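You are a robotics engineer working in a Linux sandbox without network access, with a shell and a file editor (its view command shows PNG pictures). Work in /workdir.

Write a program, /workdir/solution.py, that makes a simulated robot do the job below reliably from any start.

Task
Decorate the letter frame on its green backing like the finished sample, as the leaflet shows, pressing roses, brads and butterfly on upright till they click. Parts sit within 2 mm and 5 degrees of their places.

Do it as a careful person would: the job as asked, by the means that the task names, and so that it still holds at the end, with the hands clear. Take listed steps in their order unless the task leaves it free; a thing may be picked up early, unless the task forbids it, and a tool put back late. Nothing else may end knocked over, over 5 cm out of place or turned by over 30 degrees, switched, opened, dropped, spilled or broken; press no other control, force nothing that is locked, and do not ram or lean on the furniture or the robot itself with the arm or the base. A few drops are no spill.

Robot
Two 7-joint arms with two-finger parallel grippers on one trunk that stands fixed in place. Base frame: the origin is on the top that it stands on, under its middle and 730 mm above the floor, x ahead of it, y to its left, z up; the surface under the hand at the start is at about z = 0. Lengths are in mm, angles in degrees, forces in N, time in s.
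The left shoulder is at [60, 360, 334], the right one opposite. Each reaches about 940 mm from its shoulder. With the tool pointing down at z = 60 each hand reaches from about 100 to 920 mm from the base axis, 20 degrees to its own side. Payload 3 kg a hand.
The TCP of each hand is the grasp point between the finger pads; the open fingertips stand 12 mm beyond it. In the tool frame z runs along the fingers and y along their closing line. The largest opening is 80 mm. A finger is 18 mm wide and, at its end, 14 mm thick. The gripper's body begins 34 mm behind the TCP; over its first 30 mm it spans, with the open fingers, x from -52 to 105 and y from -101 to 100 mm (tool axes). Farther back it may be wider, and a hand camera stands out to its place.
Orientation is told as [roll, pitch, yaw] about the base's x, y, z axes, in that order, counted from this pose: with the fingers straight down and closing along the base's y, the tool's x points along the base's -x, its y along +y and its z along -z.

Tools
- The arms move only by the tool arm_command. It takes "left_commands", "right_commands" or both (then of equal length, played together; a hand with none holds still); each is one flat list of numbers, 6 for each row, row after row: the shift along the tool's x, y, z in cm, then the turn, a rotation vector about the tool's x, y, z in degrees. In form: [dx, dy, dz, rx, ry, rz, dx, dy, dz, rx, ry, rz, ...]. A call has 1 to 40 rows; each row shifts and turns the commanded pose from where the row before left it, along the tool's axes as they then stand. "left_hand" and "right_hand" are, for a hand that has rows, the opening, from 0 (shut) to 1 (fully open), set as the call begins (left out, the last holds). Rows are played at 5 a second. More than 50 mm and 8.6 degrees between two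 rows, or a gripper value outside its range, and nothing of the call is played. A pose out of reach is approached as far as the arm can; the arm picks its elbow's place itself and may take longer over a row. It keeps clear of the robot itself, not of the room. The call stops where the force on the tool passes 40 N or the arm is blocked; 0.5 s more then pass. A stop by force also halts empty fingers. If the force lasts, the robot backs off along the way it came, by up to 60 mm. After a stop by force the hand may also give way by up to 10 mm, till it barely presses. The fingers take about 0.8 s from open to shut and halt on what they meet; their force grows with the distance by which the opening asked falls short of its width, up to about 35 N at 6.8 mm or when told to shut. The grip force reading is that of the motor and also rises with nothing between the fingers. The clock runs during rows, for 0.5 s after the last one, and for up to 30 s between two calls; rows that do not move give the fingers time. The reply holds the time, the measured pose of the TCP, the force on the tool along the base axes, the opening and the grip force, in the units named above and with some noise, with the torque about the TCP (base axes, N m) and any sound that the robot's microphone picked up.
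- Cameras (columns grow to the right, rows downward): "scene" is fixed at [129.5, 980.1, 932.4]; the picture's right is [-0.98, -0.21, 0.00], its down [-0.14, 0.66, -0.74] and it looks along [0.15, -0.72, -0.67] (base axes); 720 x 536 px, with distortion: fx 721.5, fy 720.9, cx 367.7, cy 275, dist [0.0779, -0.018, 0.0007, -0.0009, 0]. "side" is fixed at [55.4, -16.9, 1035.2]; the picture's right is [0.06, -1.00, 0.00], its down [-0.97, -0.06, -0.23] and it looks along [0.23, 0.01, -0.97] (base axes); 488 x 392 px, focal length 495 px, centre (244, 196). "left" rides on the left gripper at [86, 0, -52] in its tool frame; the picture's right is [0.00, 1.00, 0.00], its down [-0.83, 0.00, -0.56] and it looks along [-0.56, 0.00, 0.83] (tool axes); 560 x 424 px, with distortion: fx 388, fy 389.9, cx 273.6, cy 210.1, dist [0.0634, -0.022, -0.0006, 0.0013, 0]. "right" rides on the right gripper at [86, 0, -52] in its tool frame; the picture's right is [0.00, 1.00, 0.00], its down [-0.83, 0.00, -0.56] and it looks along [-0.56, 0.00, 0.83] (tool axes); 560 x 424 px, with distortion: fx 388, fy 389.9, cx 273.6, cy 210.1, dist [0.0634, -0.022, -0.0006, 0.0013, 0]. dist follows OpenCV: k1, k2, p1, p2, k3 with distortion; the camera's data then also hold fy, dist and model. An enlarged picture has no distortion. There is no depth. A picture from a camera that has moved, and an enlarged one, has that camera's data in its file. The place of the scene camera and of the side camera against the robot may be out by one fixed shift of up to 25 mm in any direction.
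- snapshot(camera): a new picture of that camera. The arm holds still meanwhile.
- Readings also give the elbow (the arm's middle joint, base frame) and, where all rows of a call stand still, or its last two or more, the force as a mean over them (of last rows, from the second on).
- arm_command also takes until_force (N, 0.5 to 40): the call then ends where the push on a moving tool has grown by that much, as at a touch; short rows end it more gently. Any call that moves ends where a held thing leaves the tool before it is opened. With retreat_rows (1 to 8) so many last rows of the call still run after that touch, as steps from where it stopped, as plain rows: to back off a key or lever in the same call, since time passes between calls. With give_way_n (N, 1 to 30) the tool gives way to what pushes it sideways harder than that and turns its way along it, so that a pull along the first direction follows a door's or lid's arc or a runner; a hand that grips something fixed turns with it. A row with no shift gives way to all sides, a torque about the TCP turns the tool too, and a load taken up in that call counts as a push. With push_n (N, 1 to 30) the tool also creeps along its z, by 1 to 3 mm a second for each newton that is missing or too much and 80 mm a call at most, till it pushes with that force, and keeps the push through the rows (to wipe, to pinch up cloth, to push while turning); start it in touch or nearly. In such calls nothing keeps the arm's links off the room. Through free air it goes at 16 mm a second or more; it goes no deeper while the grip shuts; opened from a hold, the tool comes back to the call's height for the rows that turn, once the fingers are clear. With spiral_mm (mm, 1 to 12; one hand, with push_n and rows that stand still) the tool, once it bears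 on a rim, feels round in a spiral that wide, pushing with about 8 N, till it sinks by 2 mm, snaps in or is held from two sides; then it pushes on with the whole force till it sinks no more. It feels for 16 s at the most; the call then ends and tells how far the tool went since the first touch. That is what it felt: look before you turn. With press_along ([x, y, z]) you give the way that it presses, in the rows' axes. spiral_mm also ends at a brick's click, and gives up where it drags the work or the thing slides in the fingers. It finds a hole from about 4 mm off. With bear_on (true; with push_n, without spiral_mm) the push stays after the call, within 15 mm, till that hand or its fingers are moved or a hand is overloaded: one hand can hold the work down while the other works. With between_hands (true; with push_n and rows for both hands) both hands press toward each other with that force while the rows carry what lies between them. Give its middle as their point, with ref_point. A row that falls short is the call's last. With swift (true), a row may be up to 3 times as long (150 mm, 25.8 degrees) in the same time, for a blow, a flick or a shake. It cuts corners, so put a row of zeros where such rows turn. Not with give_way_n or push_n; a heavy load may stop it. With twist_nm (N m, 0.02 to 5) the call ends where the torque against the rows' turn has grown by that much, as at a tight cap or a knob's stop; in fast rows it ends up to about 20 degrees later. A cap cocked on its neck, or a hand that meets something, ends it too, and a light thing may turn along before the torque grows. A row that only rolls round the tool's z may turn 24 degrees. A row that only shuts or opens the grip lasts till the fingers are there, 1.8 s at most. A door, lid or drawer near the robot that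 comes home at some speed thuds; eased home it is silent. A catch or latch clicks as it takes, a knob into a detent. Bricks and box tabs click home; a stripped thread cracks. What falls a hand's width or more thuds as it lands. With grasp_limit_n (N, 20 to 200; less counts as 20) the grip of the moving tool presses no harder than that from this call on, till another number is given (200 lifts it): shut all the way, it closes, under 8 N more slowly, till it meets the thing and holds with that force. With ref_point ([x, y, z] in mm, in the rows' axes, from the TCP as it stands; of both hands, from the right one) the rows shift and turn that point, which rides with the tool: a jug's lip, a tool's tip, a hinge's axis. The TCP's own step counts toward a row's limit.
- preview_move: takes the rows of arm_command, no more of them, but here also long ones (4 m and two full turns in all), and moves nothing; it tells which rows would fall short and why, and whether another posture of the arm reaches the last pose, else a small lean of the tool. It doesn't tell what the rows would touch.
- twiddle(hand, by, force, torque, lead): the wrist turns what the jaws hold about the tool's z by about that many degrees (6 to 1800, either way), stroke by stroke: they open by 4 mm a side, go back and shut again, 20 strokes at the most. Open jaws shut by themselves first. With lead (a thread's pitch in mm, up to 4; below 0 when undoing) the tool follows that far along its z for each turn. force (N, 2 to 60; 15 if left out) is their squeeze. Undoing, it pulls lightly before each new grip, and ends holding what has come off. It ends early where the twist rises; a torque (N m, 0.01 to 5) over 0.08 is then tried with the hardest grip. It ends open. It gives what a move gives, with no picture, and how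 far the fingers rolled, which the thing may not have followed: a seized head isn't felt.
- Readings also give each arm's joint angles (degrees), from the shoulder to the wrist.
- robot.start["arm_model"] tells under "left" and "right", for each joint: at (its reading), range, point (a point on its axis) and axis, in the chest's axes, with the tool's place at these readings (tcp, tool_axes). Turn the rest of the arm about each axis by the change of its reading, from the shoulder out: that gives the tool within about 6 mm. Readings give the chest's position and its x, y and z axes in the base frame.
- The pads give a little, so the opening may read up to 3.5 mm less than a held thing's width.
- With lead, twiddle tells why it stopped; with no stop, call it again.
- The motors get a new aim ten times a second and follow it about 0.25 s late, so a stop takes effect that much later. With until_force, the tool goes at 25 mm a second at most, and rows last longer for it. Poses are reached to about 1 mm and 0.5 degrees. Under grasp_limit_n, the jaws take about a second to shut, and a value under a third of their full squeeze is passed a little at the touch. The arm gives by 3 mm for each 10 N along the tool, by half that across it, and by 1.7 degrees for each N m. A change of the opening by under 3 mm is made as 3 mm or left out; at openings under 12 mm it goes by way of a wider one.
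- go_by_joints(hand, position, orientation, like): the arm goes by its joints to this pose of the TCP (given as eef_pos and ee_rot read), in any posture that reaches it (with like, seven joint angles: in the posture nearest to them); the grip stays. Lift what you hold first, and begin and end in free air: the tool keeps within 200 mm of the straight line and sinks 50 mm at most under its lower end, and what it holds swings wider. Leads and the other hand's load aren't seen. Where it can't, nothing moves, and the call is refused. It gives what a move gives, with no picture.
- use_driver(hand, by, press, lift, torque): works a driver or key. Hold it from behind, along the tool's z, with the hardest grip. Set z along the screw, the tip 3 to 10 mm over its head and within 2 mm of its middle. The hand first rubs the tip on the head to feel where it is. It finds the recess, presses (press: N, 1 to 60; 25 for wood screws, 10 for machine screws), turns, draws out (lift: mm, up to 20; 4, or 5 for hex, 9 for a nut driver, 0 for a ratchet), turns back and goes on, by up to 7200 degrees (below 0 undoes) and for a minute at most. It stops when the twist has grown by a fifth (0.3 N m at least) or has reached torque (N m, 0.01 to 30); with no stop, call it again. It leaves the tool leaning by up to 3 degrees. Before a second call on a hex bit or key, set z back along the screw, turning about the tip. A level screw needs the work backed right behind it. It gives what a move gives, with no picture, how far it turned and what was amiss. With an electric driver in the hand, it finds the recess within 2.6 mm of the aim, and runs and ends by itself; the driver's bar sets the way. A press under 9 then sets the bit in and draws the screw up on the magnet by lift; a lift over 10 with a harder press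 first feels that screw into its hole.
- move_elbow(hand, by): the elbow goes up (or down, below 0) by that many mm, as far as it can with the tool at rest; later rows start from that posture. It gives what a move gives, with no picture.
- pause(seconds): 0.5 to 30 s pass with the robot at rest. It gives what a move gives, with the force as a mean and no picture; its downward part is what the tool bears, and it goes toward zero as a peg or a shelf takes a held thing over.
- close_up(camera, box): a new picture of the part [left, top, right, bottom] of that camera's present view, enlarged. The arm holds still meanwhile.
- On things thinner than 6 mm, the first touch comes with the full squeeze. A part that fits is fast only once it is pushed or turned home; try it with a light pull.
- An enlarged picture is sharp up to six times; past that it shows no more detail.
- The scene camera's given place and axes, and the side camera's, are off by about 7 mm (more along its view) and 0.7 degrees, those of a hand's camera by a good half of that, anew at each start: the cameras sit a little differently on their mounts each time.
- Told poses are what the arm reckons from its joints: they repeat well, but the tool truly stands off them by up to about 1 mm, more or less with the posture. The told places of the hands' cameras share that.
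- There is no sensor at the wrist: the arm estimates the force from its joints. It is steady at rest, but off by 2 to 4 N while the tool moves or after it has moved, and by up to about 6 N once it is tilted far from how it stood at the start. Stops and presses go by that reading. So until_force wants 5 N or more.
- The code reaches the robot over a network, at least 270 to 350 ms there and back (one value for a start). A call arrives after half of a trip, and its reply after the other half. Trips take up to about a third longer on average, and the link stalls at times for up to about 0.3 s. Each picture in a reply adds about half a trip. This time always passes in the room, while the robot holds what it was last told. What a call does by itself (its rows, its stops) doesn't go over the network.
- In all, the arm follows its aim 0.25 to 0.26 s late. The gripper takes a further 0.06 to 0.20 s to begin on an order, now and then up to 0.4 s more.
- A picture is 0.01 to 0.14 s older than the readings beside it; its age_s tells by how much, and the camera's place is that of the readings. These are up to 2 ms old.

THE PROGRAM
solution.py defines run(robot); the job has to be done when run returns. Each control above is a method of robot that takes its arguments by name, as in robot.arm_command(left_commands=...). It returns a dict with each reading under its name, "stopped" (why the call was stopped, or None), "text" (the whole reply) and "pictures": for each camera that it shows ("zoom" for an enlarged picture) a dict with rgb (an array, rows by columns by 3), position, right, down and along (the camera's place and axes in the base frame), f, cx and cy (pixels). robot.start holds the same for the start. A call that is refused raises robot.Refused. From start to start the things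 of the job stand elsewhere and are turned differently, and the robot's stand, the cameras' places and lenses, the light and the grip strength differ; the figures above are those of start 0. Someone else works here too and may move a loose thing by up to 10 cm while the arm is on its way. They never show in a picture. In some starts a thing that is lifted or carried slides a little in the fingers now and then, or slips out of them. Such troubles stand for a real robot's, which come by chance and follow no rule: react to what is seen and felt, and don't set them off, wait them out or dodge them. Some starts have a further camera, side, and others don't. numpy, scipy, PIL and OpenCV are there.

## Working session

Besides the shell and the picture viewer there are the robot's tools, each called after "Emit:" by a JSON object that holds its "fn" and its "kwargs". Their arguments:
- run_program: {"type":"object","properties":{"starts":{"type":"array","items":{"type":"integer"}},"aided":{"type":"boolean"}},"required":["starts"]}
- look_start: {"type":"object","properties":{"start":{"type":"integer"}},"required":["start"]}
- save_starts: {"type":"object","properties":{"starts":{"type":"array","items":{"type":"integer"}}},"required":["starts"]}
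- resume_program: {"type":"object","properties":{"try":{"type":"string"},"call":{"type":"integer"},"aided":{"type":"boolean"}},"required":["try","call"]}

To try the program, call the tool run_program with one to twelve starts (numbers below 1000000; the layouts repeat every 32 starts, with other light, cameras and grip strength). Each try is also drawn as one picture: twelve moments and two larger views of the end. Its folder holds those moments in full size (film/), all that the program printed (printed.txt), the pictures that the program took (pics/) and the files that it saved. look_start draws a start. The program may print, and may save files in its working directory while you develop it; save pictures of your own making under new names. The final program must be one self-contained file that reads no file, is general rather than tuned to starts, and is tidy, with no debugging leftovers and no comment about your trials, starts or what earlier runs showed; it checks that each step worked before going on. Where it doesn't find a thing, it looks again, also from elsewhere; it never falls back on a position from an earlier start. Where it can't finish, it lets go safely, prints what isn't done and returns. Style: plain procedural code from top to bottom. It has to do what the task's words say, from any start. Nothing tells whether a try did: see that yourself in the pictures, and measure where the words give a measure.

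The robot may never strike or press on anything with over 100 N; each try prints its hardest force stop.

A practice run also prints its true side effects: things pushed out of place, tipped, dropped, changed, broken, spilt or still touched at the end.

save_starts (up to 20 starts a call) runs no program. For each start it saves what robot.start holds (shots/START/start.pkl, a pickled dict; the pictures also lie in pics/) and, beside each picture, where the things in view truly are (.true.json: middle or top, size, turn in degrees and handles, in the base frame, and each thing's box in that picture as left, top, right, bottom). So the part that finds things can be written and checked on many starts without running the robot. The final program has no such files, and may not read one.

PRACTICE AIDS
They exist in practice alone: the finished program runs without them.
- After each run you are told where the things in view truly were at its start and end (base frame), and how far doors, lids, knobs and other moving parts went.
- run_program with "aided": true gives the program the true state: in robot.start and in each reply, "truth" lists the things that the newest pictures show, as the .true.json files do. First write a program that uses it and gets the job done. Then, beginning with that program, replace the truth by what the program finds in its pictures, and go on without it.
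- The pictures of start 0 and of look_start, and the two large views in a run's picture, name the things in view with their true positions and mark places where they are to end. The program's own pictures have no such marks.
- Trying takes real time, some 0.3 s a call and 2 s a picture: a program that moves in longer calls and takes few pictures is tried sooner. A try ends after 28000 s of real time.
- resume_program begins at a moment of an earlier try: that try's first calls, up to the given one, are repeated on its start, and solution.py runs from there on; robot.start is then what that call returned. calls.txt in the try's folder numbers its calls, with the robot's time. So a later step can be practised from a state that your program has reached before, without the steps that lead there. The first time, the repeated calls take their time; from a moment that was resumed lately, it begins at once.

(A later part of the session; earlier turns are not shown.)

```bash
cd /workdir && cat src/60_planning.py
```

```text
# ---------------------------------------------------------------- choosing a grip

HOVER, STATION = 45.0, 130.0
LEANS = (0, 25, 45, 54, -11, -22)


def way_out(R):
    """The direction in which open fingers leave a part: upward, within the plane of their pads."""
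    return R @ unit((UP @ R - [0, 0, 1]) * [1, 0, 1])


def station(p, R):
    """The tool's place from which the camera looks down on a grip."""
    return p + STATION * way_out(R) - 15 * R[:, 0]


def hand_boxes(width, opening):
    """Boxes, in the tool's axes and to one side, that cover a finger between shut and open, and the gripper's body."""
    near, far = width / 2, opening / 2
    return np.array([[(-9, near, -10), (9, far + 14, 12)], [(-10, near + 8, -22), (10, far + 22, -6)],
                     [(-10, near + 13, -40), (10, far + 29, -16)], [(-24, 0, -110), (24, 101, -34)],
                     [(-52, 0, -75), (-24, 17, -44.5)], [(66, 0, -75), (106, 21, -33)]])


def ground_gap(job, p, R, width, opening):
    """How far the hand's lowest corner stays over whatever surface lies under it, at a grip and just before it."""
    boxes = hand_boxes(width, opening)
    corners = np.array([(x, side * y, high[2]) for low, high in boxes for x in np.linspace(low[0], high[0], 4)
                        for y in np.linspace(low[1], high[1], 5) for side in (1, -1)]) @ R.T + p
    corners = corners[:, None] + np.outer((0, 3, 6), way_out(R))
    return (corners[..., 2] - level_at(job, corners, 2.0)).min()


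def obstacles(job, but):
    """Points on all parts but one, and on the frame's pegs."""
    parts = [part for part in job.loose + seated_parts(job)[1:] if part is not but]
    points = [np.r_[SHAPES[part.kind].cloud[::2], SHAPES[part.kind].top[::2, :3]] @ part.R.T + part.p for part in parts]
    frame = job.seats[0].part
    return np.concatenate(points + [np.array(FRAME_PEGS) @ frame.R.T + frame.p if frame else np.zeros((0, 3))])


def part_gap(points, p, R, width, opening):
    """How near the hand comes to these points, at a grip and on its way there."""
    points = points[(points[:, 2] > p[2] - 20) & (norm(points[:, :2] - p[:2], axis=1) < 130)]
    q = (points - p - np.array([0, 12, 24])[:, None, None] * way_out(R)) @ R
    q[..., 1] = abs(q[..., 1])
    return min(box_distance(q, low, high).min(initial=20.0) for low, high in hand_boxes(width, opening))


def crowding(gap):
    return 10 * max(1 - gap / 5, 0) ** 2 + 25 * (gap < 0.7)


def levelled(R):
    return twist(unit(np.cross(R[:, 2], UP)) * tilt_of(R)) @ R


def grips_on_tipped(part):
    """Grips round the waist of a round part that lies tipped over, best of all across its axis."""
    spec = KINDS[part.kind]
    for angle, lean in product(range(0, 360, 15), LEANS):
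        R, crosswise = tool_axes(heading(part.R[:, 2]) + angle, lean), angle % 180 == 0
        across = np.array([-0.5, 0.5]) * spec.grips[0][3] if crosswise else spec.shape.cloud @ part.R.T @ R[:, 1]
        middle = part.p + spec.waist * part.R[:, 2]
        middle += R[:, 1] * ((across.min() + across.max()) / 2 - (middle - part.p) @ R[:, 1])
        yield SimpleNamespace(p=middle - R @ (-3, 0, 8), R=R, width=np.ptp(across), spare=3.0, square=False, cost=2.0 * (not crosswise))


def grips_on(part):
    """Every way to grip a part where it lies: the tool's pose, the width, how far it may be raised, and whether it is square."""
    spec, flat = KINDS[part.kind], tilt_of(part.R) <= 13
    if spec.waist and not flat:
        yield from grips_on_tipped(part)
        if tilt_of(part.R) > 30:
            return
    for (u, v, angle, width, drawback), flip, lean in product(spec.grips, (-90, 90), LEANS):
        for axes in [part.R] if flat else [part.R, levelled(part.R)]:
            R, square = axes @ tool_axes(angle + flip, lean), lean == 0 and flat and not drawback
            level = spec.tips[1] if square else spec.tips[0]
            p = part.p + part.R @ (u, v, level) - R @ (-9 * np.clip(lean / 35, -1, 1), 0, FINGERTIP)
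            yield SimpleNamespace(p=p, R=R, width=width, spare=spec.tips[2] - level, square=square, cost=drawback + 3.0 * (axes is not part.R))


def held_as(part, p, R):
    """A part's pose in the axes of a tool at this pose."""
    return (part.p - p) @ R, R.T @ part.R


def tool_for(hold, p, R):
    """The tool's pose that brings a part, held like this, to a pose."""
    return p - R @ hold[1].T @ hold[0], R @ hold[1].T


def seat_pose(job, seat):
    base = job.backing if seat.base == "backing" else job.seats[0].part
    return base.p + base.R @ seat.place, base.R


def righting(axis):
    """The lean that stands a held part up best, given its axis in the tool's axes, and the tilt that remains."""
    lean = np.clip(wrap(np.degrees(np.arctan2(axis[0], -axis[2])) - 15) + 15, -22, 52)
    return lean, np.degrees(np.arccos(np.clip(tool_axes(0, lean)[2] @ axis, -1, 1)))


def reach_cost(job, hand, p, R, width, near=REST):
    """How hard it is for an arm to work at a pose and at its station; and the posture for the station."""
    J, cost = best_posture(job, hand, p, R, near, -40, 0.3, width + 9)
    if cost > 100:
        return np.inf, None
    J, above = best_posture(job, hand, station(p, R), R, J, 0, 6, width + 9)
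    return cost + above / 2, J


def alike(plan, hand, grip, degrees):
    return plan.hand == hand and np.trace(grip.R @ plan.R.T) > 1 + 2 * np.cos(np.radians(degrees))


def best_plan(job, part, seat, liked=None, liking=0.0):
    """The best hand and grip to take a part straight to its seat, or else to a free spot where it will lie better.

    Plans like a given one get a bonus, so that the choice does not waver with each new picture.
    """
    points, goal = obstacles(job, part), seat_pose(job, seat)
    grips = []
    for grip in grips_on(part):
        places = [grip.p + shift * grip.R[:, 0] for shift in ((0, 4, -4) if grip.square and KINDS[part.kind].waist else (0,))]
        lifts = [max(0.8 - ground_gap(job, p, grip.R, grip.width, grip.width + 9), 0) for p in places]
        lift, index = min(lifts), np.argmin(lifts)
        grip.p = places[index] + lift * UP
        grip.cost += (index > 0) + lift / 2 + 20 * max(lift - grip.spare, 0)
        if grip.cost < 60:
            grip.cost += crowding(part_gap(points, grip.p, grip.R, grip.width, grip.width + 9))
            grips.append(grip)
    plans = []
    for grip in grips:
        hold = held_as(part, grip.p, grip.R)
        for hand in job.calibrated:
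            failures = sum(alike(failed, hand, grip, 12) and norm(failed.p - grip.p) < 12 for failed in job.failures)
            bonus = liking * alike(liked, hand, grip, 25) + 3 * alike(liked, hand, grip, 8) if liked else 0
            cost = grip.cost + (hand != job.hand) + 10 * failures - bonus
            plans.append(SimpleNamespace(**{**vars(grip), "cost": cost + 18 + 6 * seat.detours + righting(hold[1][:, 2])[1] / 3}, hand=hand, turns=None))
            for spin in range(0, 360, KINDS[part.kind].period if part.kind == "collar" else 30 if part.kind == "pearl" else 360):
                if grip.square:
                    p, R = tool_for(hold, goal[0], goal[1] @ turn(2, spin))
                    plans.append(SimpleNamespace(**{**vars(grip), "cost": cost}, hand=hand, turns=turn(2, spin), goal=(p, R)))
    best = SimpleNamespace(cost=160.0)
    for plan in sorted(plans, key=lambda plan: plan.cost):
        if plan.turns is not None and plan.cost < best.cost:
            plan.cost += crowding(part_gap(points, *plan.goal, plan.width, plan.width + 5))
        if plan.turns is not None and plan.cost < best.cost:
            plan.cost += reach_cost(job, plan.hand, *plan.goal, plan.width)[0]
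        if plan.cost < best.cost:
            cost, plan.posture = reach_cost(job, plan.hand, plan.p, plan.R, plan.width)
            plan.cost += cost
            best = min(best, plan, key=lambda plan: plan.cost)
    if best.cost >= 160:
        lose(job, part, part.p)
        raise Setback(f"there is no way to grip the {part.kind}")
    return best


def free_spot(job, hand, part, hold, width):
    """The tool's pose for laying a held part down, as upright as may be, where both hands get at it well."""
    shape, lean = SHAPES[part.kind], righting(hold[1][:, 2])[0]
    points = obstacles(job, part)
    spots = np.array([(u, v, -8) for u in range(-330, 331, 15) for v in range(-150, 121, 15)]) @ job.backing.R.T + job.backing.p
    rim = spots[:, None] + np.c_[circle(min(shape.radius, 110) + 22, count=16), np.zeros(16)]
    uneven = (level_at(job, rim) != 6).mean(1) + (level_at(job, spots) != 6)
    room = np.min([norm(spots - other.p, axis=1) - SHAPES[other.kind].radius for other in job.loose if other is not part]
                  + [np.full(len(spots), 200.0)], 0) - shape.radius
    from_feet = np.min([column_distance(side, spots) for side in HANDS] + [room_distance(job, spots) + 40], 0)
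    costs = 60 * uneven + np.maximum(50 - room, 0) / 2 + np.maximum(130 - from_feet, 0) / 8 + norm(spots - middle_of(part), axis=1) / 200
    choices = []
    for index in np.argsort(costs)[:12:2]:
        for yaw in range(0, 360, 30):
            R = tool_axes(yaw, lean)
            p = resting(shape, R @ hold[1], spots[index]) - R @ hold[0]
            p = p + UP * max(1.0 - ground_gap(job, p, R, width, width + 9), 0.3)
            cost, J = reach_cost(job, hand, p, R, width, joints_now(job, hand))
            choices.append((cost + costs[index] + crowding(part_gap(points, p, R, width, width + 9)), p, R, J))
    cost, p, R, J = min(choices, key=lambda choice: choice[0])
    if J is None:
        raise Setback("there is no free spot within reach")
    return p, R, J
```

```bash
cd /workdir && cat src/70_handling.py src/80_seating.py
```

```text
# ---------------------------------------------------------------- picking up and laying down

# How firmly a held part is taken to keep its pose, in the tool's axes. One picture cannot tell x from z; parts slide along z.
FIRM_HOLD = [6, 1, 1, 1.5, 1.5, 1.5]
SOFT_HOLD = [6, 1, 1, 1.5, 1.5, 10]
LOOSE_HOLD = [0.7, 0.7, 0.7, 0.05, 0.05, 0.01]


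def look_at(job, hand, part):
    """An enlarged picture of a part, in which the others count as hidden unless they lie lower on the work."""
    others = [other for other in job.loose if other is not part] + [
        other for other in seated_parts(job)[1:] if other is not part and other.p[2] > part.p[2] - 4]
    return without(photograph(job, hand, middle_of(part), 2.4 * SHAPES[part.kind].radius + 30), others, 1.0)


def recognise(job, part, view):
    """Finds a part anew near its known place, in a picture from above."""
    point = grounded(job, middle_of(part))
    seen = spot_frame(view) if part.kind == "frame" else identify(view, [part.kind], point, 8)
    unmoved = guess_near(view, part.kind, part.p, part.R)
    if unmoved.share > 0.5 and unmoved.merit > (seen.merit if seen else 13):
        seen = unmoved
    if part.kind != "frame" and (not seen or seen.share < 0.6 or seen.off > 0.18):
        seen = max([guess for guess in (seen, identify(view, SMALL_KINDS, point, 8)) if guess], key=merit_of, default=None)
    if not seen or seen.kind != part.kind:
        lose(job, part, part.p)
        if seen:
            note_part(job, seen)
        raise Setback(f"the {part.kind} is not where it was seen")
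    part.p, part.R = seen.p, seen.R


def settle(job, views, part):
    """Takes a part to lie flat where it nearly does so, unless it may be bridging the mat's edge."""
    shape = SHAPES[part.kind]
    points = shape.cloud @ part.R.T + part.p
    levels = np.r_[level_at(job, points, 2), level_at(job, points, -2)]
    even = np.ptp(levels) == 0
    if levels.max() < 10 and tilt_of(part.R) < (13 if KINDS[part.kind].waist else 6 * even):
        R = levelled(part.R)
        level = levels[np.argmin(abs(levels - (middle_of(part) - R @ shape.middle)[2]))]
        p = resting(shape, R, np.r_[middle_of(part)[:2], level])
        part.p, part.R, _ = refine(views, shape, p, R, [0, 0, 5 if even or abs(level - part.p[2]) < 2 else 0.1, 50, 50, 0], FINE_STEPS)


def rise(job, hand):
    """Takes a hand that is low down back up to where it can swing freely."""
    p, R = pose(job, hand)
    legs = []
    if p[2] < 62:
        p = p + 25 * (UP if job.held else way_out(R))
        legs.append((p, R, 60))
    if p[2] < 125:
        p = p + way_out(R) * (145 - p[2]) / way_out(R)[2] - 15 * R[:, 0]
        for way in (legs + [(p, R, 150)], legs):
            if way and arm_stays_clear(job, hand, way):
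                slide(job, hand, way, 1)
                break
        if pose(job, hand)[0][2] < 90:
            reach_by_joints(job, hand, p, R, joints_now(job, hand))


def leads_on(job, earlier, plan):
    """Whether the hand can go straight on to a plan's grip from where it stands for an earlier one."""
    legs = [(plan.p + height * way_out(plan.R), plan.R, 25) for height in (HOVER, 0)]
    return alike(earlier, plan.hand, plan, 25) and arm_stays_clear(job, plan.hand, legs)


def approach(job, part, seat):
    """Brings a hand over a part, measures how it lies, and gives the plan for gripping it."""
    plan = best_plan(job, part, seat)
    for liking in (5, 15, 30, 50):
        hand, job.trying = plan.hand, plan
        go_to(job, hand, station(plan.p, plan.R), plan.R, plan.posture)
        if KINDS[part.kind].soft:
            play(job, hand, [STILL] * 5, 80)
        views = [look_at(job, hand, part)]
        recognise(job, part, views[0])
        plan = best_plan(job, part, seat, plan, liking)
        if leads_on(job, job.trying, plan):
            move(job, hand, plan.p + HOVER * way_out(plan.R), plan.R, opening=round(plan.width + 9))
            views.append(look_at(job, hand, part))
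            part.share = measure(views, part)
            if min(appraise(view, part.kind, part.p, part.R).share for view in views) < 0.3:
                lose(job, part, part.p)
                raise Setback(f"the {part.kind} does not show as it should")
            settle(job, views, part)
            plan, job.trying = best_plan(job, part, seat, plan, liking + 6), plan
            if leads_on(job, job.trying, plan):
                return plan
            rise(job, hand)
    raise Setback(f"there is no settled way to grip the {part.kind}")


def follow_hand(job):
    """Keeps the pose of the held part up to date."""
    p, R = pose(job, job.hand)
    job.held.p, job.held.R = p + R @ job.held.hold[0], R @ job.held.hold[1]


def load_balls(part):
    """Balls, in the tool's axes, that cover a held part."""
    shape = SHAPES[part.kind]
    cells = np.unique(np.rint(np.r_[shape.cloud, shape.top[:, :3]][:, :2] / 24), axis=0) * 24
    centres = np.c_[cells, np.full(len(cells), shape.middle[2])] @ part.hold[1].T + part.hold[0]
    return np.c_[np.full(len(cells), 7), centres, np.full(len(cells), 16)]


def firm_hold(part):
    return SOFT_HOLD if KINDS[part.kind].soft else FIRM_HOLD


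def shape_in_hand(job):
    """The held part's form; a soft one is squashed along the closing line."""
    part, shape = job.held, SHAPES[job.held.kind]
    if not KINDS[part.kind].soft:
        return shape
    line = part.hold[1][1]
    squash = np.eye(3) - np.clip(1 - opening_now(job, job.hand) / part.width, 0, 0.3) * np.outer(line, line)
    return SimpleNamespace(**{**vars(shape), "cloud": shape.cloud @ squash, "top": np.c_[shape.top[:, :3] @ squash, shape.top[:, 3:]]})


def sense_hold(job, firmness, share_before=0.0):
    """Looks at the part in the fingers and learns how it sits there; gives how far it has shifted and tipped.

    If it has moved or shows worse than before, it is looked for as having slid or swung between the pads.
    """
    part, shape = job.held, shape_in_hand(job)
    follow_hand(job)
    view = photograph(job, job.hand, middle_of(part), 2.2 * shape.radius + 20)
    tcp, axes = view.tool

    def fit(firmness, drop=0, pitch=0):
        swung = twist(pitch * axes[:, 1])
        p, R, share = refine([view], shape, tcp + swung @ (part.p - tcp) - drop * UP, swung @ part.R, firmness, axes=axes)
        return SimpleNamespace(p=p, R=R, share=share, shift=norm(p + R @ shape.middle - middle_of(part)))

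    best = fit(firmness)
    if best.share < max(share_before - 0.12, 0.4) or share_before and best.shift > 1:
        slid = [best] + [fit(firmness, drop) for drop in (-3, 3, 6)]
        swung = [fit(LOOSE_HOLD, drop, pitch) for drop in (-3, 0, 3, 6) for pitch in (0, -14, 14)]
        best = (slid + swung)[np.argmax([fit.share + 0.06 for fit in slid] + [fit.share for fit in swung])]
    tipped = tilt_of(part.R.T @ best.R)
    if best.share > 0.3:
        part.p, part.R = best.p, best.R
    part.hold, part.share = held_as(part, tcp, axes), best.share
    return best.shift, tipped


def shut_gently(job, hand, width):
    """Shuts the fingers to a width, and a millimetre further each time till they feel a soft part; tells whether they do.

    The jaws make no step under 3 mm, so they open a little between two tries.
    """
    for opening in round(width) - np.arange(4):
        play(job, hand, [STILL] * 7, opening, grasp_limit_n=25)
        for _ in range(3):
            play(job, hand, [STILL])
            if job.now[hand + "_finger_force"] > 0.35:
                return True
        play(job, hand, [STILL] * 4, opening + 5)
    return False


def grasp(job, part, plan):
    """Grips a part as planned, and learns how it sits in the fingers."""
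    hand, spec, job.trying = plan.hand, KINDS[part.kind], plan
    legs = [(plan.p + HOVER * way_out(plan.R), plan.R, 25), (plan.p + 6 * way_out(plan.R), plan.R, 25), (plan.p, plan.R, 15)]
    touched = descend(job, hand, legs, 1.5, opening=round(plan.width + 9))
    if norm(pose(job, hand)[0] - plan.p) > 3:
        raise Setback(f"the fingers did not get down to the {part.kind}")
    if touched:
        slide(job, hand, [(pose(job, hand)[0] + 0.8 * UP, plan.R, 25)])
    if spec.soft:
        holds, part.width = shut_gently(job, hand, plan.width - spec.squeeze), plan.width
    else:
        play(job, hand, [STILL] * 7, plan.width - spec.squeeze, grasp_limit_n=spec.force)
        part.width = opening_now(job, hand) + 1.3
        holds = part.width > 7.5 and job.now[hand + "_finger_force"] > 1 and (abs(part.width - plan.width) < 4.5 or not plan.square)
    if not holds:
        raise Setback(f"the fingers did not close on the {part.kind} as they should")
    part.grip = opening_now(job, hand)
    p, R = pose(job, hand)
    part.p = part.p + R[:, 1] * ((p - plan.p) @ R[:, 1])
    job.held, part.hold = part, held_as(part, p, R)
    sense_hold(job, firm_hold(part) if plan.square else LOOSE_HOLD)
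    job.load[hand], job.trying = load_balls(part), None


def release(job):
    """Opens the fingers a little and draws them away from the part."""
    hand, part = job.hand, job.held
    follow_hand(job)
    job.held, job.load[hand] = None, NO_LOAD
    play(job, hand, [STILL] * 3, max(part.width + 5, opening_now(job, hand) + 5))
    draw_back(job, hand)


def draw_back(job, hand):
    """Draws the fingers straight out from a part, up to about the height of hovering."""
    p, R = pose(job, hand)
    slide(job, hand, [(p + 24 * way_out(R), R, 40), (p + (HOVER + 5) * way_out(R), R, 130)], 1)
    job.aim[hand] = pose(job, hand)


def lay_down(job):
    """Lays the held part on a free spot of the mat, as upright as the grip allows."""
    hand, part = job.hand, job.held
    rise(job, hand)
    play(job, hand, [STILL])
    sense_hold(job, LOOSE_HOLD, part.share)
    p, R, posture = free_spot(job, hand, part, part.hold, part.width)
    go_to(job, hand, station(p, R), R, posture)
    move(job, hand, p + HOVER * UP, R)
    descend(job, hand, [(p + 10 * UP, R, 25), (p, R, 12)], 2.5)
    release(job)
    rise(job, hand)
# ---------------------------------------------------------------- setting parts on their pegs

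PRESS_FORCE = 30.0
FEELING = np.r_[[(0, 0)], circle(1.4, count=6)[[0, 3, 1, 4, 2, 5]], circle(2.6, count=6) @ turn(2, 30)[:2, :2]]


def look_past_load(job):
    follow_hand(job)
    return without(photograph(job, job.hand), [job.held], 3.0)


def turn_from_seat(job, seat, part):
    return wrap(heading(seat_pose(job, seat)[1].T @ part.R[:, 0]), KINDS[part.kind].period)


def misplacement(job, seat, part):
    """How far a part is from its seat: sideways, in height at its worst point, and in turn."""
    p, cloud = seat_pose(job, seat)[0], SHAPES[part.kind].cloud
    heights = (cloud @ part.R.T + part.p - p)[:, 2] - cloud[:, 2]
    return norm((middle_of(part) - p)[:2]), abs(heights).max(), abs(turn_from_seat(job, seat, part))


def in_place(job, seat, part, turn_allowed=3.8):
    aside, height, turned = misplacement(job, seat, part)
    return aside < 2.2 and height < 3.5 and turned < turn_allowed


def lower_onto_pegs(job, seat, p, R):
    """Lowers the held part onto its pegs; while it stands on top of them, lifts it and tries a little to the side."""
    hand, play_room = job.hand, 3.2 if KINDS[seat.kind].press else 2.6
    depth = -0.3 if seat.kind == "letter" else 0.8
    for offset in FEELING:
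        goal = p + np.r_[offset, 0]
        legs = [(goal + (seat.rise + 3.5) * UP, R, 25), (goal - depth * UP, R, 10)]
        if offset.any():
            slide(job, hand, [(job.aim[hand][0] + 3 * UP, R, 15), legs.pop(0)])
        if not descend(job, hand, legs, play_room + depth) or pose(job, hand)[0][2] - p[2] < play_room:
            return
    raise Setback(f"the {seat.kind} does not find its pegs")


def thread_onto_peg(job, seat, p, R):
    """Lowers a soft part onto its peg. It is held too lightly to feel a miss, so a look part way down has to tell."""
    hand, part, share = job.hand, job.held, job.held.share
    descend(job, hand, [(p + (seat.rise + 3.5) * UP, R, 25), (p + (seat.rise - 3.3) * UP, R, 8)], 1.5, rest=1)
    shift, tipped = sense_hold(job, SOFT_HOLD, share)
    if pose(job, hand)[0][2] - p[2] > seat.rise - 1.3 or shift > 1.9 or tipped > 9 or part.share < max(share - 0.25, 0.3):
        raise Setback(f"the {seat.kind} has missed its peg")
    descend(job, hand, [(p - 0.8 * UP, R, 10)], 4)


def press_home(job, hand, deepest):
    """Presses straight down, a little harder each time, till there is a click or the tool sinks too deep; then eases off."""
    lowest = pose(job, hand)[0][2] - 13
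    while not job.clicked and pose(job, hand)[0][2] > deepest:
        (p, R), missing = job.aim[hand], PRESS_FORCE - job.now[hand + "_wrist_force"][2]
        if missing < 1 or p[2] < lowest or slide(job, hand, [(p - np.clip(0.3 * missing, 1, 3) * UP, R, 8)], 2):
            break
    p, R = job.aim[hand]
    slide(job, hand, [(p + max(pose(job, hand)[0][2] - 1.3 - p[2], 0) * UP, R, 20)], 1)


def inspect(job, seat, part):
    """Measures a part that was just let go, from close by and from above, first of all as sitting on its seat."""
    views = [look_at(job, job.hand, part)]
    rise(job, job.hand)
    views.append(look_at(job, job.hand, part))
    p, R, _ = refine(views, SHAPES[part.kind], seat_pose(job, seat)[0], levelled(part.R), [0.3, 0.3, 0.5, 0.3, 0.3, 0.02], FINE_STEPS)
    seated = np.mean([appraise(view, part.kind, p, R).share for view in views])
    part.share = measure(views, part)
    if seated > part.share - 0.05:
        part.p, part.R, part.share = p, R, seated


def mount(job, seat, turns):
    """Carries the held part to its seat, sets it on its pegs and looks how it sits."""
    hand, part = job.hand, job.held

    def goal():
        p, R = seat_pose(job, seat)
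        return tool_for(part.hold, p, R @ turns)

    rise(job, hand)
    p, R = goal()
    posture = reach_cost(job, hand, p, R, part.width, joints_now(job, hand))[1]
    if posture is None:
        raise Setback(f"the seat of the {part.kind} is out of reach with this grip")
    go_to(job, hand, station(p, R), R, posture)
    views = [look_past_load(job)]
    locate_work(job, views, 3)
    p, R = goal()
    move(job, hand, p + HOVER * UP, R)
    views.append(look_past_load(job))
    if not locate_work(job, views, 1.5) and part.kind != "frame":
        job.work_in_doubt = True
        raise Setback("the frame does not show where it should be")
    share = part.share
    if sense_hold(job, firm_hold(part), share)[1] > 7 or part.share < max(share - 0.25, 0.3):
        raise Setback(f"the {part.kind} has slid in the fingers")
    p, R = goal()
    (thread_onto_peg if KINDS[part.kind].soft else lower_onto_pegs)(job, seat, p, R)
    if KINDS[part.kind].press == "held":
        press_home(job, hand, min(p[2] - 0.6, pose(job, hand)[0][2] - 1.5))
    release(job)
    inspect(job, seat, part)


def turn_on_peg(job, seat):
    """Turns the held part, which sits on its peg, the right way round, and looks how it then sits."""
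    part, (p, R) = job.held, pose(job, job.hand)
    spin = turn(2, -turn_from_seat(job, seat, part))
    slide(job, job.hand, [(part.p + spin @ (p - part.p), spin @ R, 10)], 2)
    release(job)
    inspect(job, seat, part)


def press_from_above(job, seat, part):
    """Presses a part that sits on its peg with the shut fingertips, and looks how it then sits."""
    hand, R = job.hand, tool_axes(heading(-pose(job, job.hand)[1][:, 0]))
    p = np.r_[middle_of(part)[:2], seat_pose(job, seat)[0][2] + SHAPES[part.kind].cloud[:, 2].max() + FINGERTIP]
    move(job, hand, p + 25 * UP, R, opening=0)
    descend(job, hand, [(p + 6 * UP, R, 25), (p - 3 * UP, R, 8)], 7)
    press_home(job, hand, p[2] - 9)
    draw_back(job, hand)
    play(job, hand, [STILL] * 3, 50)
    inspect(job, seat, part)
```

```bash
cd /workdir && cat src/90_run.py src/44_kinds.py src/00_head.py
```

```text
# ---------------------------------------------------------------- the job

def new_job(robot):
    """All that the program knows and learns."""
    pictures = robot.start["pictures"]
    job = SimpleNamespace(
        robot=robot, now=robot.start, random=np.random.default_rng(0), hand="left", held=None, trying=None,
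        fixed_cameras=[pictures[name]["position"] for name in ("scene", "side") if name in pictures],
        backing=SimpleNamespace(kind="backing", p=np.array([350.0, 110, 14]), R=turn(2, -90)),
        seats=[SimpleNamespace(kind=kind, base=base, place=np.array(place, float), rise=rise, part=None, detours=0, flaw=None)
               for kind, base, place, rise in DESIGN],
        loose=[], failures=[], calibrated=[], lost_at=None, clicked=False, work_in_doubt=False,
        lens={hand: {key: pictures[hand][key] for key in ("f", "cx", "cy")} for hand in HANDS},
        load={hand: NO_LOAD for hand in HANDS}, fix={hand: np.zeros(6) for hand in HANDS},
        cast={hand: np.zeros(2) for hand in HANDS}, bias={hand: np.zeros(3) for hand in HANDS})
    job.aim = {hand: pose(job, hand) for hand in HANDS}
    return job


def attempt(step, *arguments, tries=2):
    """Runs a step until it comes off, a few times at most; tells whether it did."""
    for _ in range(tries):
        try:
            step(*arguments)
            return True
        except Setback as trouble:
            print(f"Setback: {trouble}")
    return False


def free_hand(job):
    """Gets the working hand clear, and lays down what it still holds."""
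    if not job.held and opening_now(job, job.hand) < 70:
        play(job, job.hand, [STILL] * 3, opening_now(job, job.hand) + 8)
    rise(job, job.hand)
    if job.held:
        lay_down(job)


def set_down_here(job):
    """Lowers the held part straight down till it touches, and lets go."""
    p, R = pose(job, job.hand)
    descend(job, job.hand, [(p - min(p[2] - 12, 190) * UP, R, 25)], 2.5)
    release(job)
    rise(job, job.hand)


def recover(job):
    """After a setback: remembers the grip that failed, frees the hand, and finds the work again if need be."""
    if job.trying:
        job.failures.append(job.trying)
        job.trying = None
    if not attempt(free_hand, job, tries=3) and job.held:
        attempt(set_down_here, job, tries=1)
    if job.work_in_doubt:
        job.work_in_doubt = not attempt(find_work, job)


def advance(job, seat, part):
    """Takes a loose part to its seat, or to a free spot where it will lie better; tells whether it now sits."""
    clicks = KINDS[seat.kind].press
    plan = approach(job, part, seat)
    if not in_place(job, seat, part) and not (job.clicked and misplacement(job, seat, part)[0] < 4):
        grasp(job, part, plan)
        if (clicks or part.kind == "collar") and in_place(job, seat, part, 15):
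            turn_on_peg(job, seat)
        elif plan.turns is None:
            seat.detours += 1
            lay_down(job)
            return False
        else:
            mount(job, seat, plan.turns)
    if clicks and not job.clicked and part.share > 0.3 and in_place(job, seat, part):
        press_from_above(job, seat, part)
    if not (clicks and job.clicked or part.share > 0.3 and in_place(job, seat, part)):
        raise Setback(f"the {part.kind} does not sit on its pegs")
    if clicks and not job.clicked:
        seat.flaw = "gave no click"
    elif misplacement(job, seat, part)[2] > 5:
        seat.flaw = "seems to sit turned"
    return True


def fill(job, seat):
    """Gets a part onto one seat, looking for it and trying anew as needed."""
    job.clicked = False
    for _ in range(12):
        part = loose_part(job, seat.kind)
        if not part:
            return
        try:
            if advance(job, seat, part):
                forget(job, part)
                part.p, part.R = seat_pose(job, seat)[0], levelled(part.R)
                seat.part, job.trying = part, None
                rise(job, job.hand)
                return
        except Setback as trouble:
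            print(f"Setback: {trouble}")
            recover(job)


def can_take_part(job, seat):
    """Whether all that lies under a seat is there."""
    collars = [other for other in job.seats if other.kind == "collar" and norm(other.place + 8 * UP - seat.place) < 1]
    return seat is job.seats[0] or all(other.part for other in job.seats[:1] + collars)


def check_unfastened(job):
    """Looks whether the swirls and the letter, which only rest on their pegs, are still in place."""
    hand = stand_to_see(job, job.calibrated, job.backing.p, NEARER)[0]
    locate_work(job, [photograph(job, hand)], 3)
    for seat in job.seats[1:4]:
        if seat.part:
            seen = guess_near(look_at(job, hand, seat.part), seat.kind, *seat_pose(job, seat))
            aside, _, turned = misplacement(job, seat, seen)
            if seen.share < 0.3 or aside > 3.5 or turned > 8:
                lose(job, seat.part, seen.p)
                seat.part = None


def run(robot):
    job = new_job(robot)
    if attempt(find_backing, job):
        for hand in HANDS:
            if attempt(calibrate_hand, job, hand):
                sweep(job, hand)
    if job.calibrated:
        for seat in job.seats:
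            if can_take_part(job, seat):
                fill(job, seat)
        if job.seats[0].part and attempt(check_unfastened, job):
            for seat in job.seats[1:4]:
                if not seat.part:
                    fill(job, seat)
    for hand in HANDS:
        attempt(park, job, hand)
    flaws = [f"the {seat.kind} at {seat.place[:2].tolist()} {seat.flaw if seat.part else 'is missing'}"
             for seat in job.seats if seat.flaw or not seat.part]
    print("Not done: " + "; ".join(flaws) if flaws else "All parts are in place.")
SHAPES = make_shapes()


def kind_of(name, tint, tips, grips, awkward=(), waist=None, tipped=(), period=360, press=None, force=25, squeeze=80):
    """What there is to know about a kind of part.

    tint: its colour; tips: the lowest level for the fingertips, the one that its seat needs, and the highest;
    grips: the middle, direction and width of each grip that suits its seat; awkward: others, each with its drawback;
    waist: where a round part is held when it lies tipped over; tipped: the tilts at which it then rests;
    press: how it is pressed on, if it is to click; force and squeeze: how hard and how far the fingers may shut on it.
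    """
    return SimpleNamespace(shape=SHAPES[name], tint=np.array(tint), tips=tips, grips=[(*grip, 0) for grip in grips] + list(awkward),
                           waist=waist, tipped=tipped, period=period, press=press, force=force, squeeze=squeeze, soft=squeeze < 6)


def brad_kind(name, tint, width, waist, tipped, period=360, press="from above"):
    """A brad's rim has sixteen facets; it keeps its turn only when gripped across two of them."""
    grips = [(0, 0, angle, width) for angle in np.arange(11.25, 180, 22.5)]
    return kind_of(name, tint, (2.5, 4, 5.8), grips, (), waist, tipped, period, press, 40)


def rose_kind(name, tint, width, waist, tilt, press="held", squeeze=7.5):
    grips = [(0, 0, angle, width) for angle in range(0, 180, 15)]
    return kind_of(name, tint, (5, 6, 9), grips, (), waist, (tilt, 180), 360, press, 25, squeeze)


KINDS = {
    "frame": kind_of("frame", (-0.05, 0.03), (1.6, 1.6, 3), [(-60, 4, 0, 44), (60, 4, 0, 44), (0, 81, 90, 42), (0, -77, 90, 50)]),
    "curled swirl": kind_of("curled swirl", (0.40, -0.28), (3, 3, 6), [(1.9, -16.2, 44, 12.3), (0, 12, 0, 28.5)],
                            [(0.3, 15, 140, 25.8, 4), (0.2, 14.4, 160, 26.9, 4), (7.5, -21.1, 60, 11.8, 8), (0, 9.6, 30, 34.1, 14),
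                             (3, 0.2, 90, 55.3, 45)]),
    "long swirl": kind_of("long swirl", (0.42, -0.30), (3, 3, 6), [(8.4, 0.1, 174, 12.6), (6.6, -8.1, 164, 13)],
                          [(2.8, -18.2, 147, 13, 4), (-4.2, -25.8, 127, 12, 8), (8.8, 7.5, 2, 12.8, 6), (-3.7, 22, 30, 27, 25),
                           (-3, -0.2, 90, 67.6, 45), (-2.6, -4.6, 60, 67.1, 45)]),
    "letter": kind_of("letter", (0.44, -0.42), (6, 9.5, 10.3), [(0, 4, 0, 45.6)],
                      [(0, -9, 0, 50.5, 6), (-2.9, -0.8, 15, 49.6, 12), (2.9, -0.8, 165, 49.6, 12)]),
    "butterfly": kind_of("butterfly", (0.53, -0.56), (4.5, 7, 7.8), [(0, -1.1, 90, 26.5)],
                         [(0, 11, 0, 53.5, 8), (0, -9, 0, 40, 8), (3, 1.5, 31, 53, 6), (-3, 1.5, 149, 53, 6),
                          (16.5, 0.7, 76, 33.6, 8), (-16.5, 0.7, 104, 33.6, 8), (14.9, 1.8, 60, 33.3, 12), (-14.9, 1.8, 120, 33.3, 12)],
                         press="from above"),
    "collar": kind_of("collar", (-0.13, -0.43), (2, 2, 4),
                      [(*turn(2, a)[:2, 0] * 2.5, a + 1.4, 48.9) for a in range(0, 360, 72)], tipped=(28, 50), period=72, squeeze=0.9),
    "pearl": brad_kind("pearl", (0.10, -0.10), 14, 7, (98, 125, 150, 175), 1, "held"),
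    "brass brad": brad_kind("brass brad", (0.39, -0.64), 17.6, 5, (33, 90, 180)),
    "steel brad": brad_kind("steel brad", (0.12, -0.08), 17.6, 5, (33, 90, 180)),
    "teal rose": rose_kind("teal rose", (-0.32, -0.21), 23.6, 12, 62),
    "pink rose": rose_kind("pink rose", (0.52, 0.02), 32, 13, 45),
    "cream rose": rose_kind("cream rose", (0.11, -0.32), 35.8, 14, 38, "from above", 2.8)}

# The leaflet's order: each part, what it sits on, its place there, and how far its pegs stand up.
DESIGN = [
    ("frame", "backing", (0, 0, 0), 8),
    ("curled swirl", "frame", (-65, 70, 8), 5), ("long swirl", "frame", (65, -60, 8), 5), ("letter", "backing", (0, 0, 0), 5),
    ("butterfly", "frame", (0, 81, 8), 5), ("collar", "frame", (60, 40, 8), 13), ("collar", "frame", (-60, -26, 8), 13),
    ("pearl", "frame", (70, 78, 8), 5), ("pearl", "frame", (47, 89, 8), 5),
    ("brass brad", "frame", (-20, -75, 8), 5), ("steel brad", "frame", (4, -75, 8), 5), ("steel brad", "frame", (28, -75, 8), 5),
    ("teal rose", "frame", (-62, 21, 8), 5), ("teal rose", "frame", (63, -5, 8), 5), ("teal rose", "frame", (-55, -78, 8), 5),
    ("pink rose", "frame", (60, 40, 16), 5), ("cream rose", "frame", (-60, -26, 16), 5)]
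FRAME_PEGS = [(-74, 78, 13), (-59, 50, 13), (72.5, -45, 13), (63, -84, 13)] + [
    (u, v, z + rise) for kind, base, (u, v, z), rise in DESIGN if base == "frame" and "swirl" not in kind]
ORANGE_TINT = np.array([0.40, -0.635])
"""Decorates the letter frame: finds the parts with the hand cameras and sets them on their pegs in the leaflet's order."""
import re
from itertools import product
from types import SimpleNamespace

import cv2
import numpy as np
from numpy.linalg import norm
from scipy.interpolate import CubicSpline
from scipy.optimize import least_squares
from scipy.spatial.transform import Rotation
```

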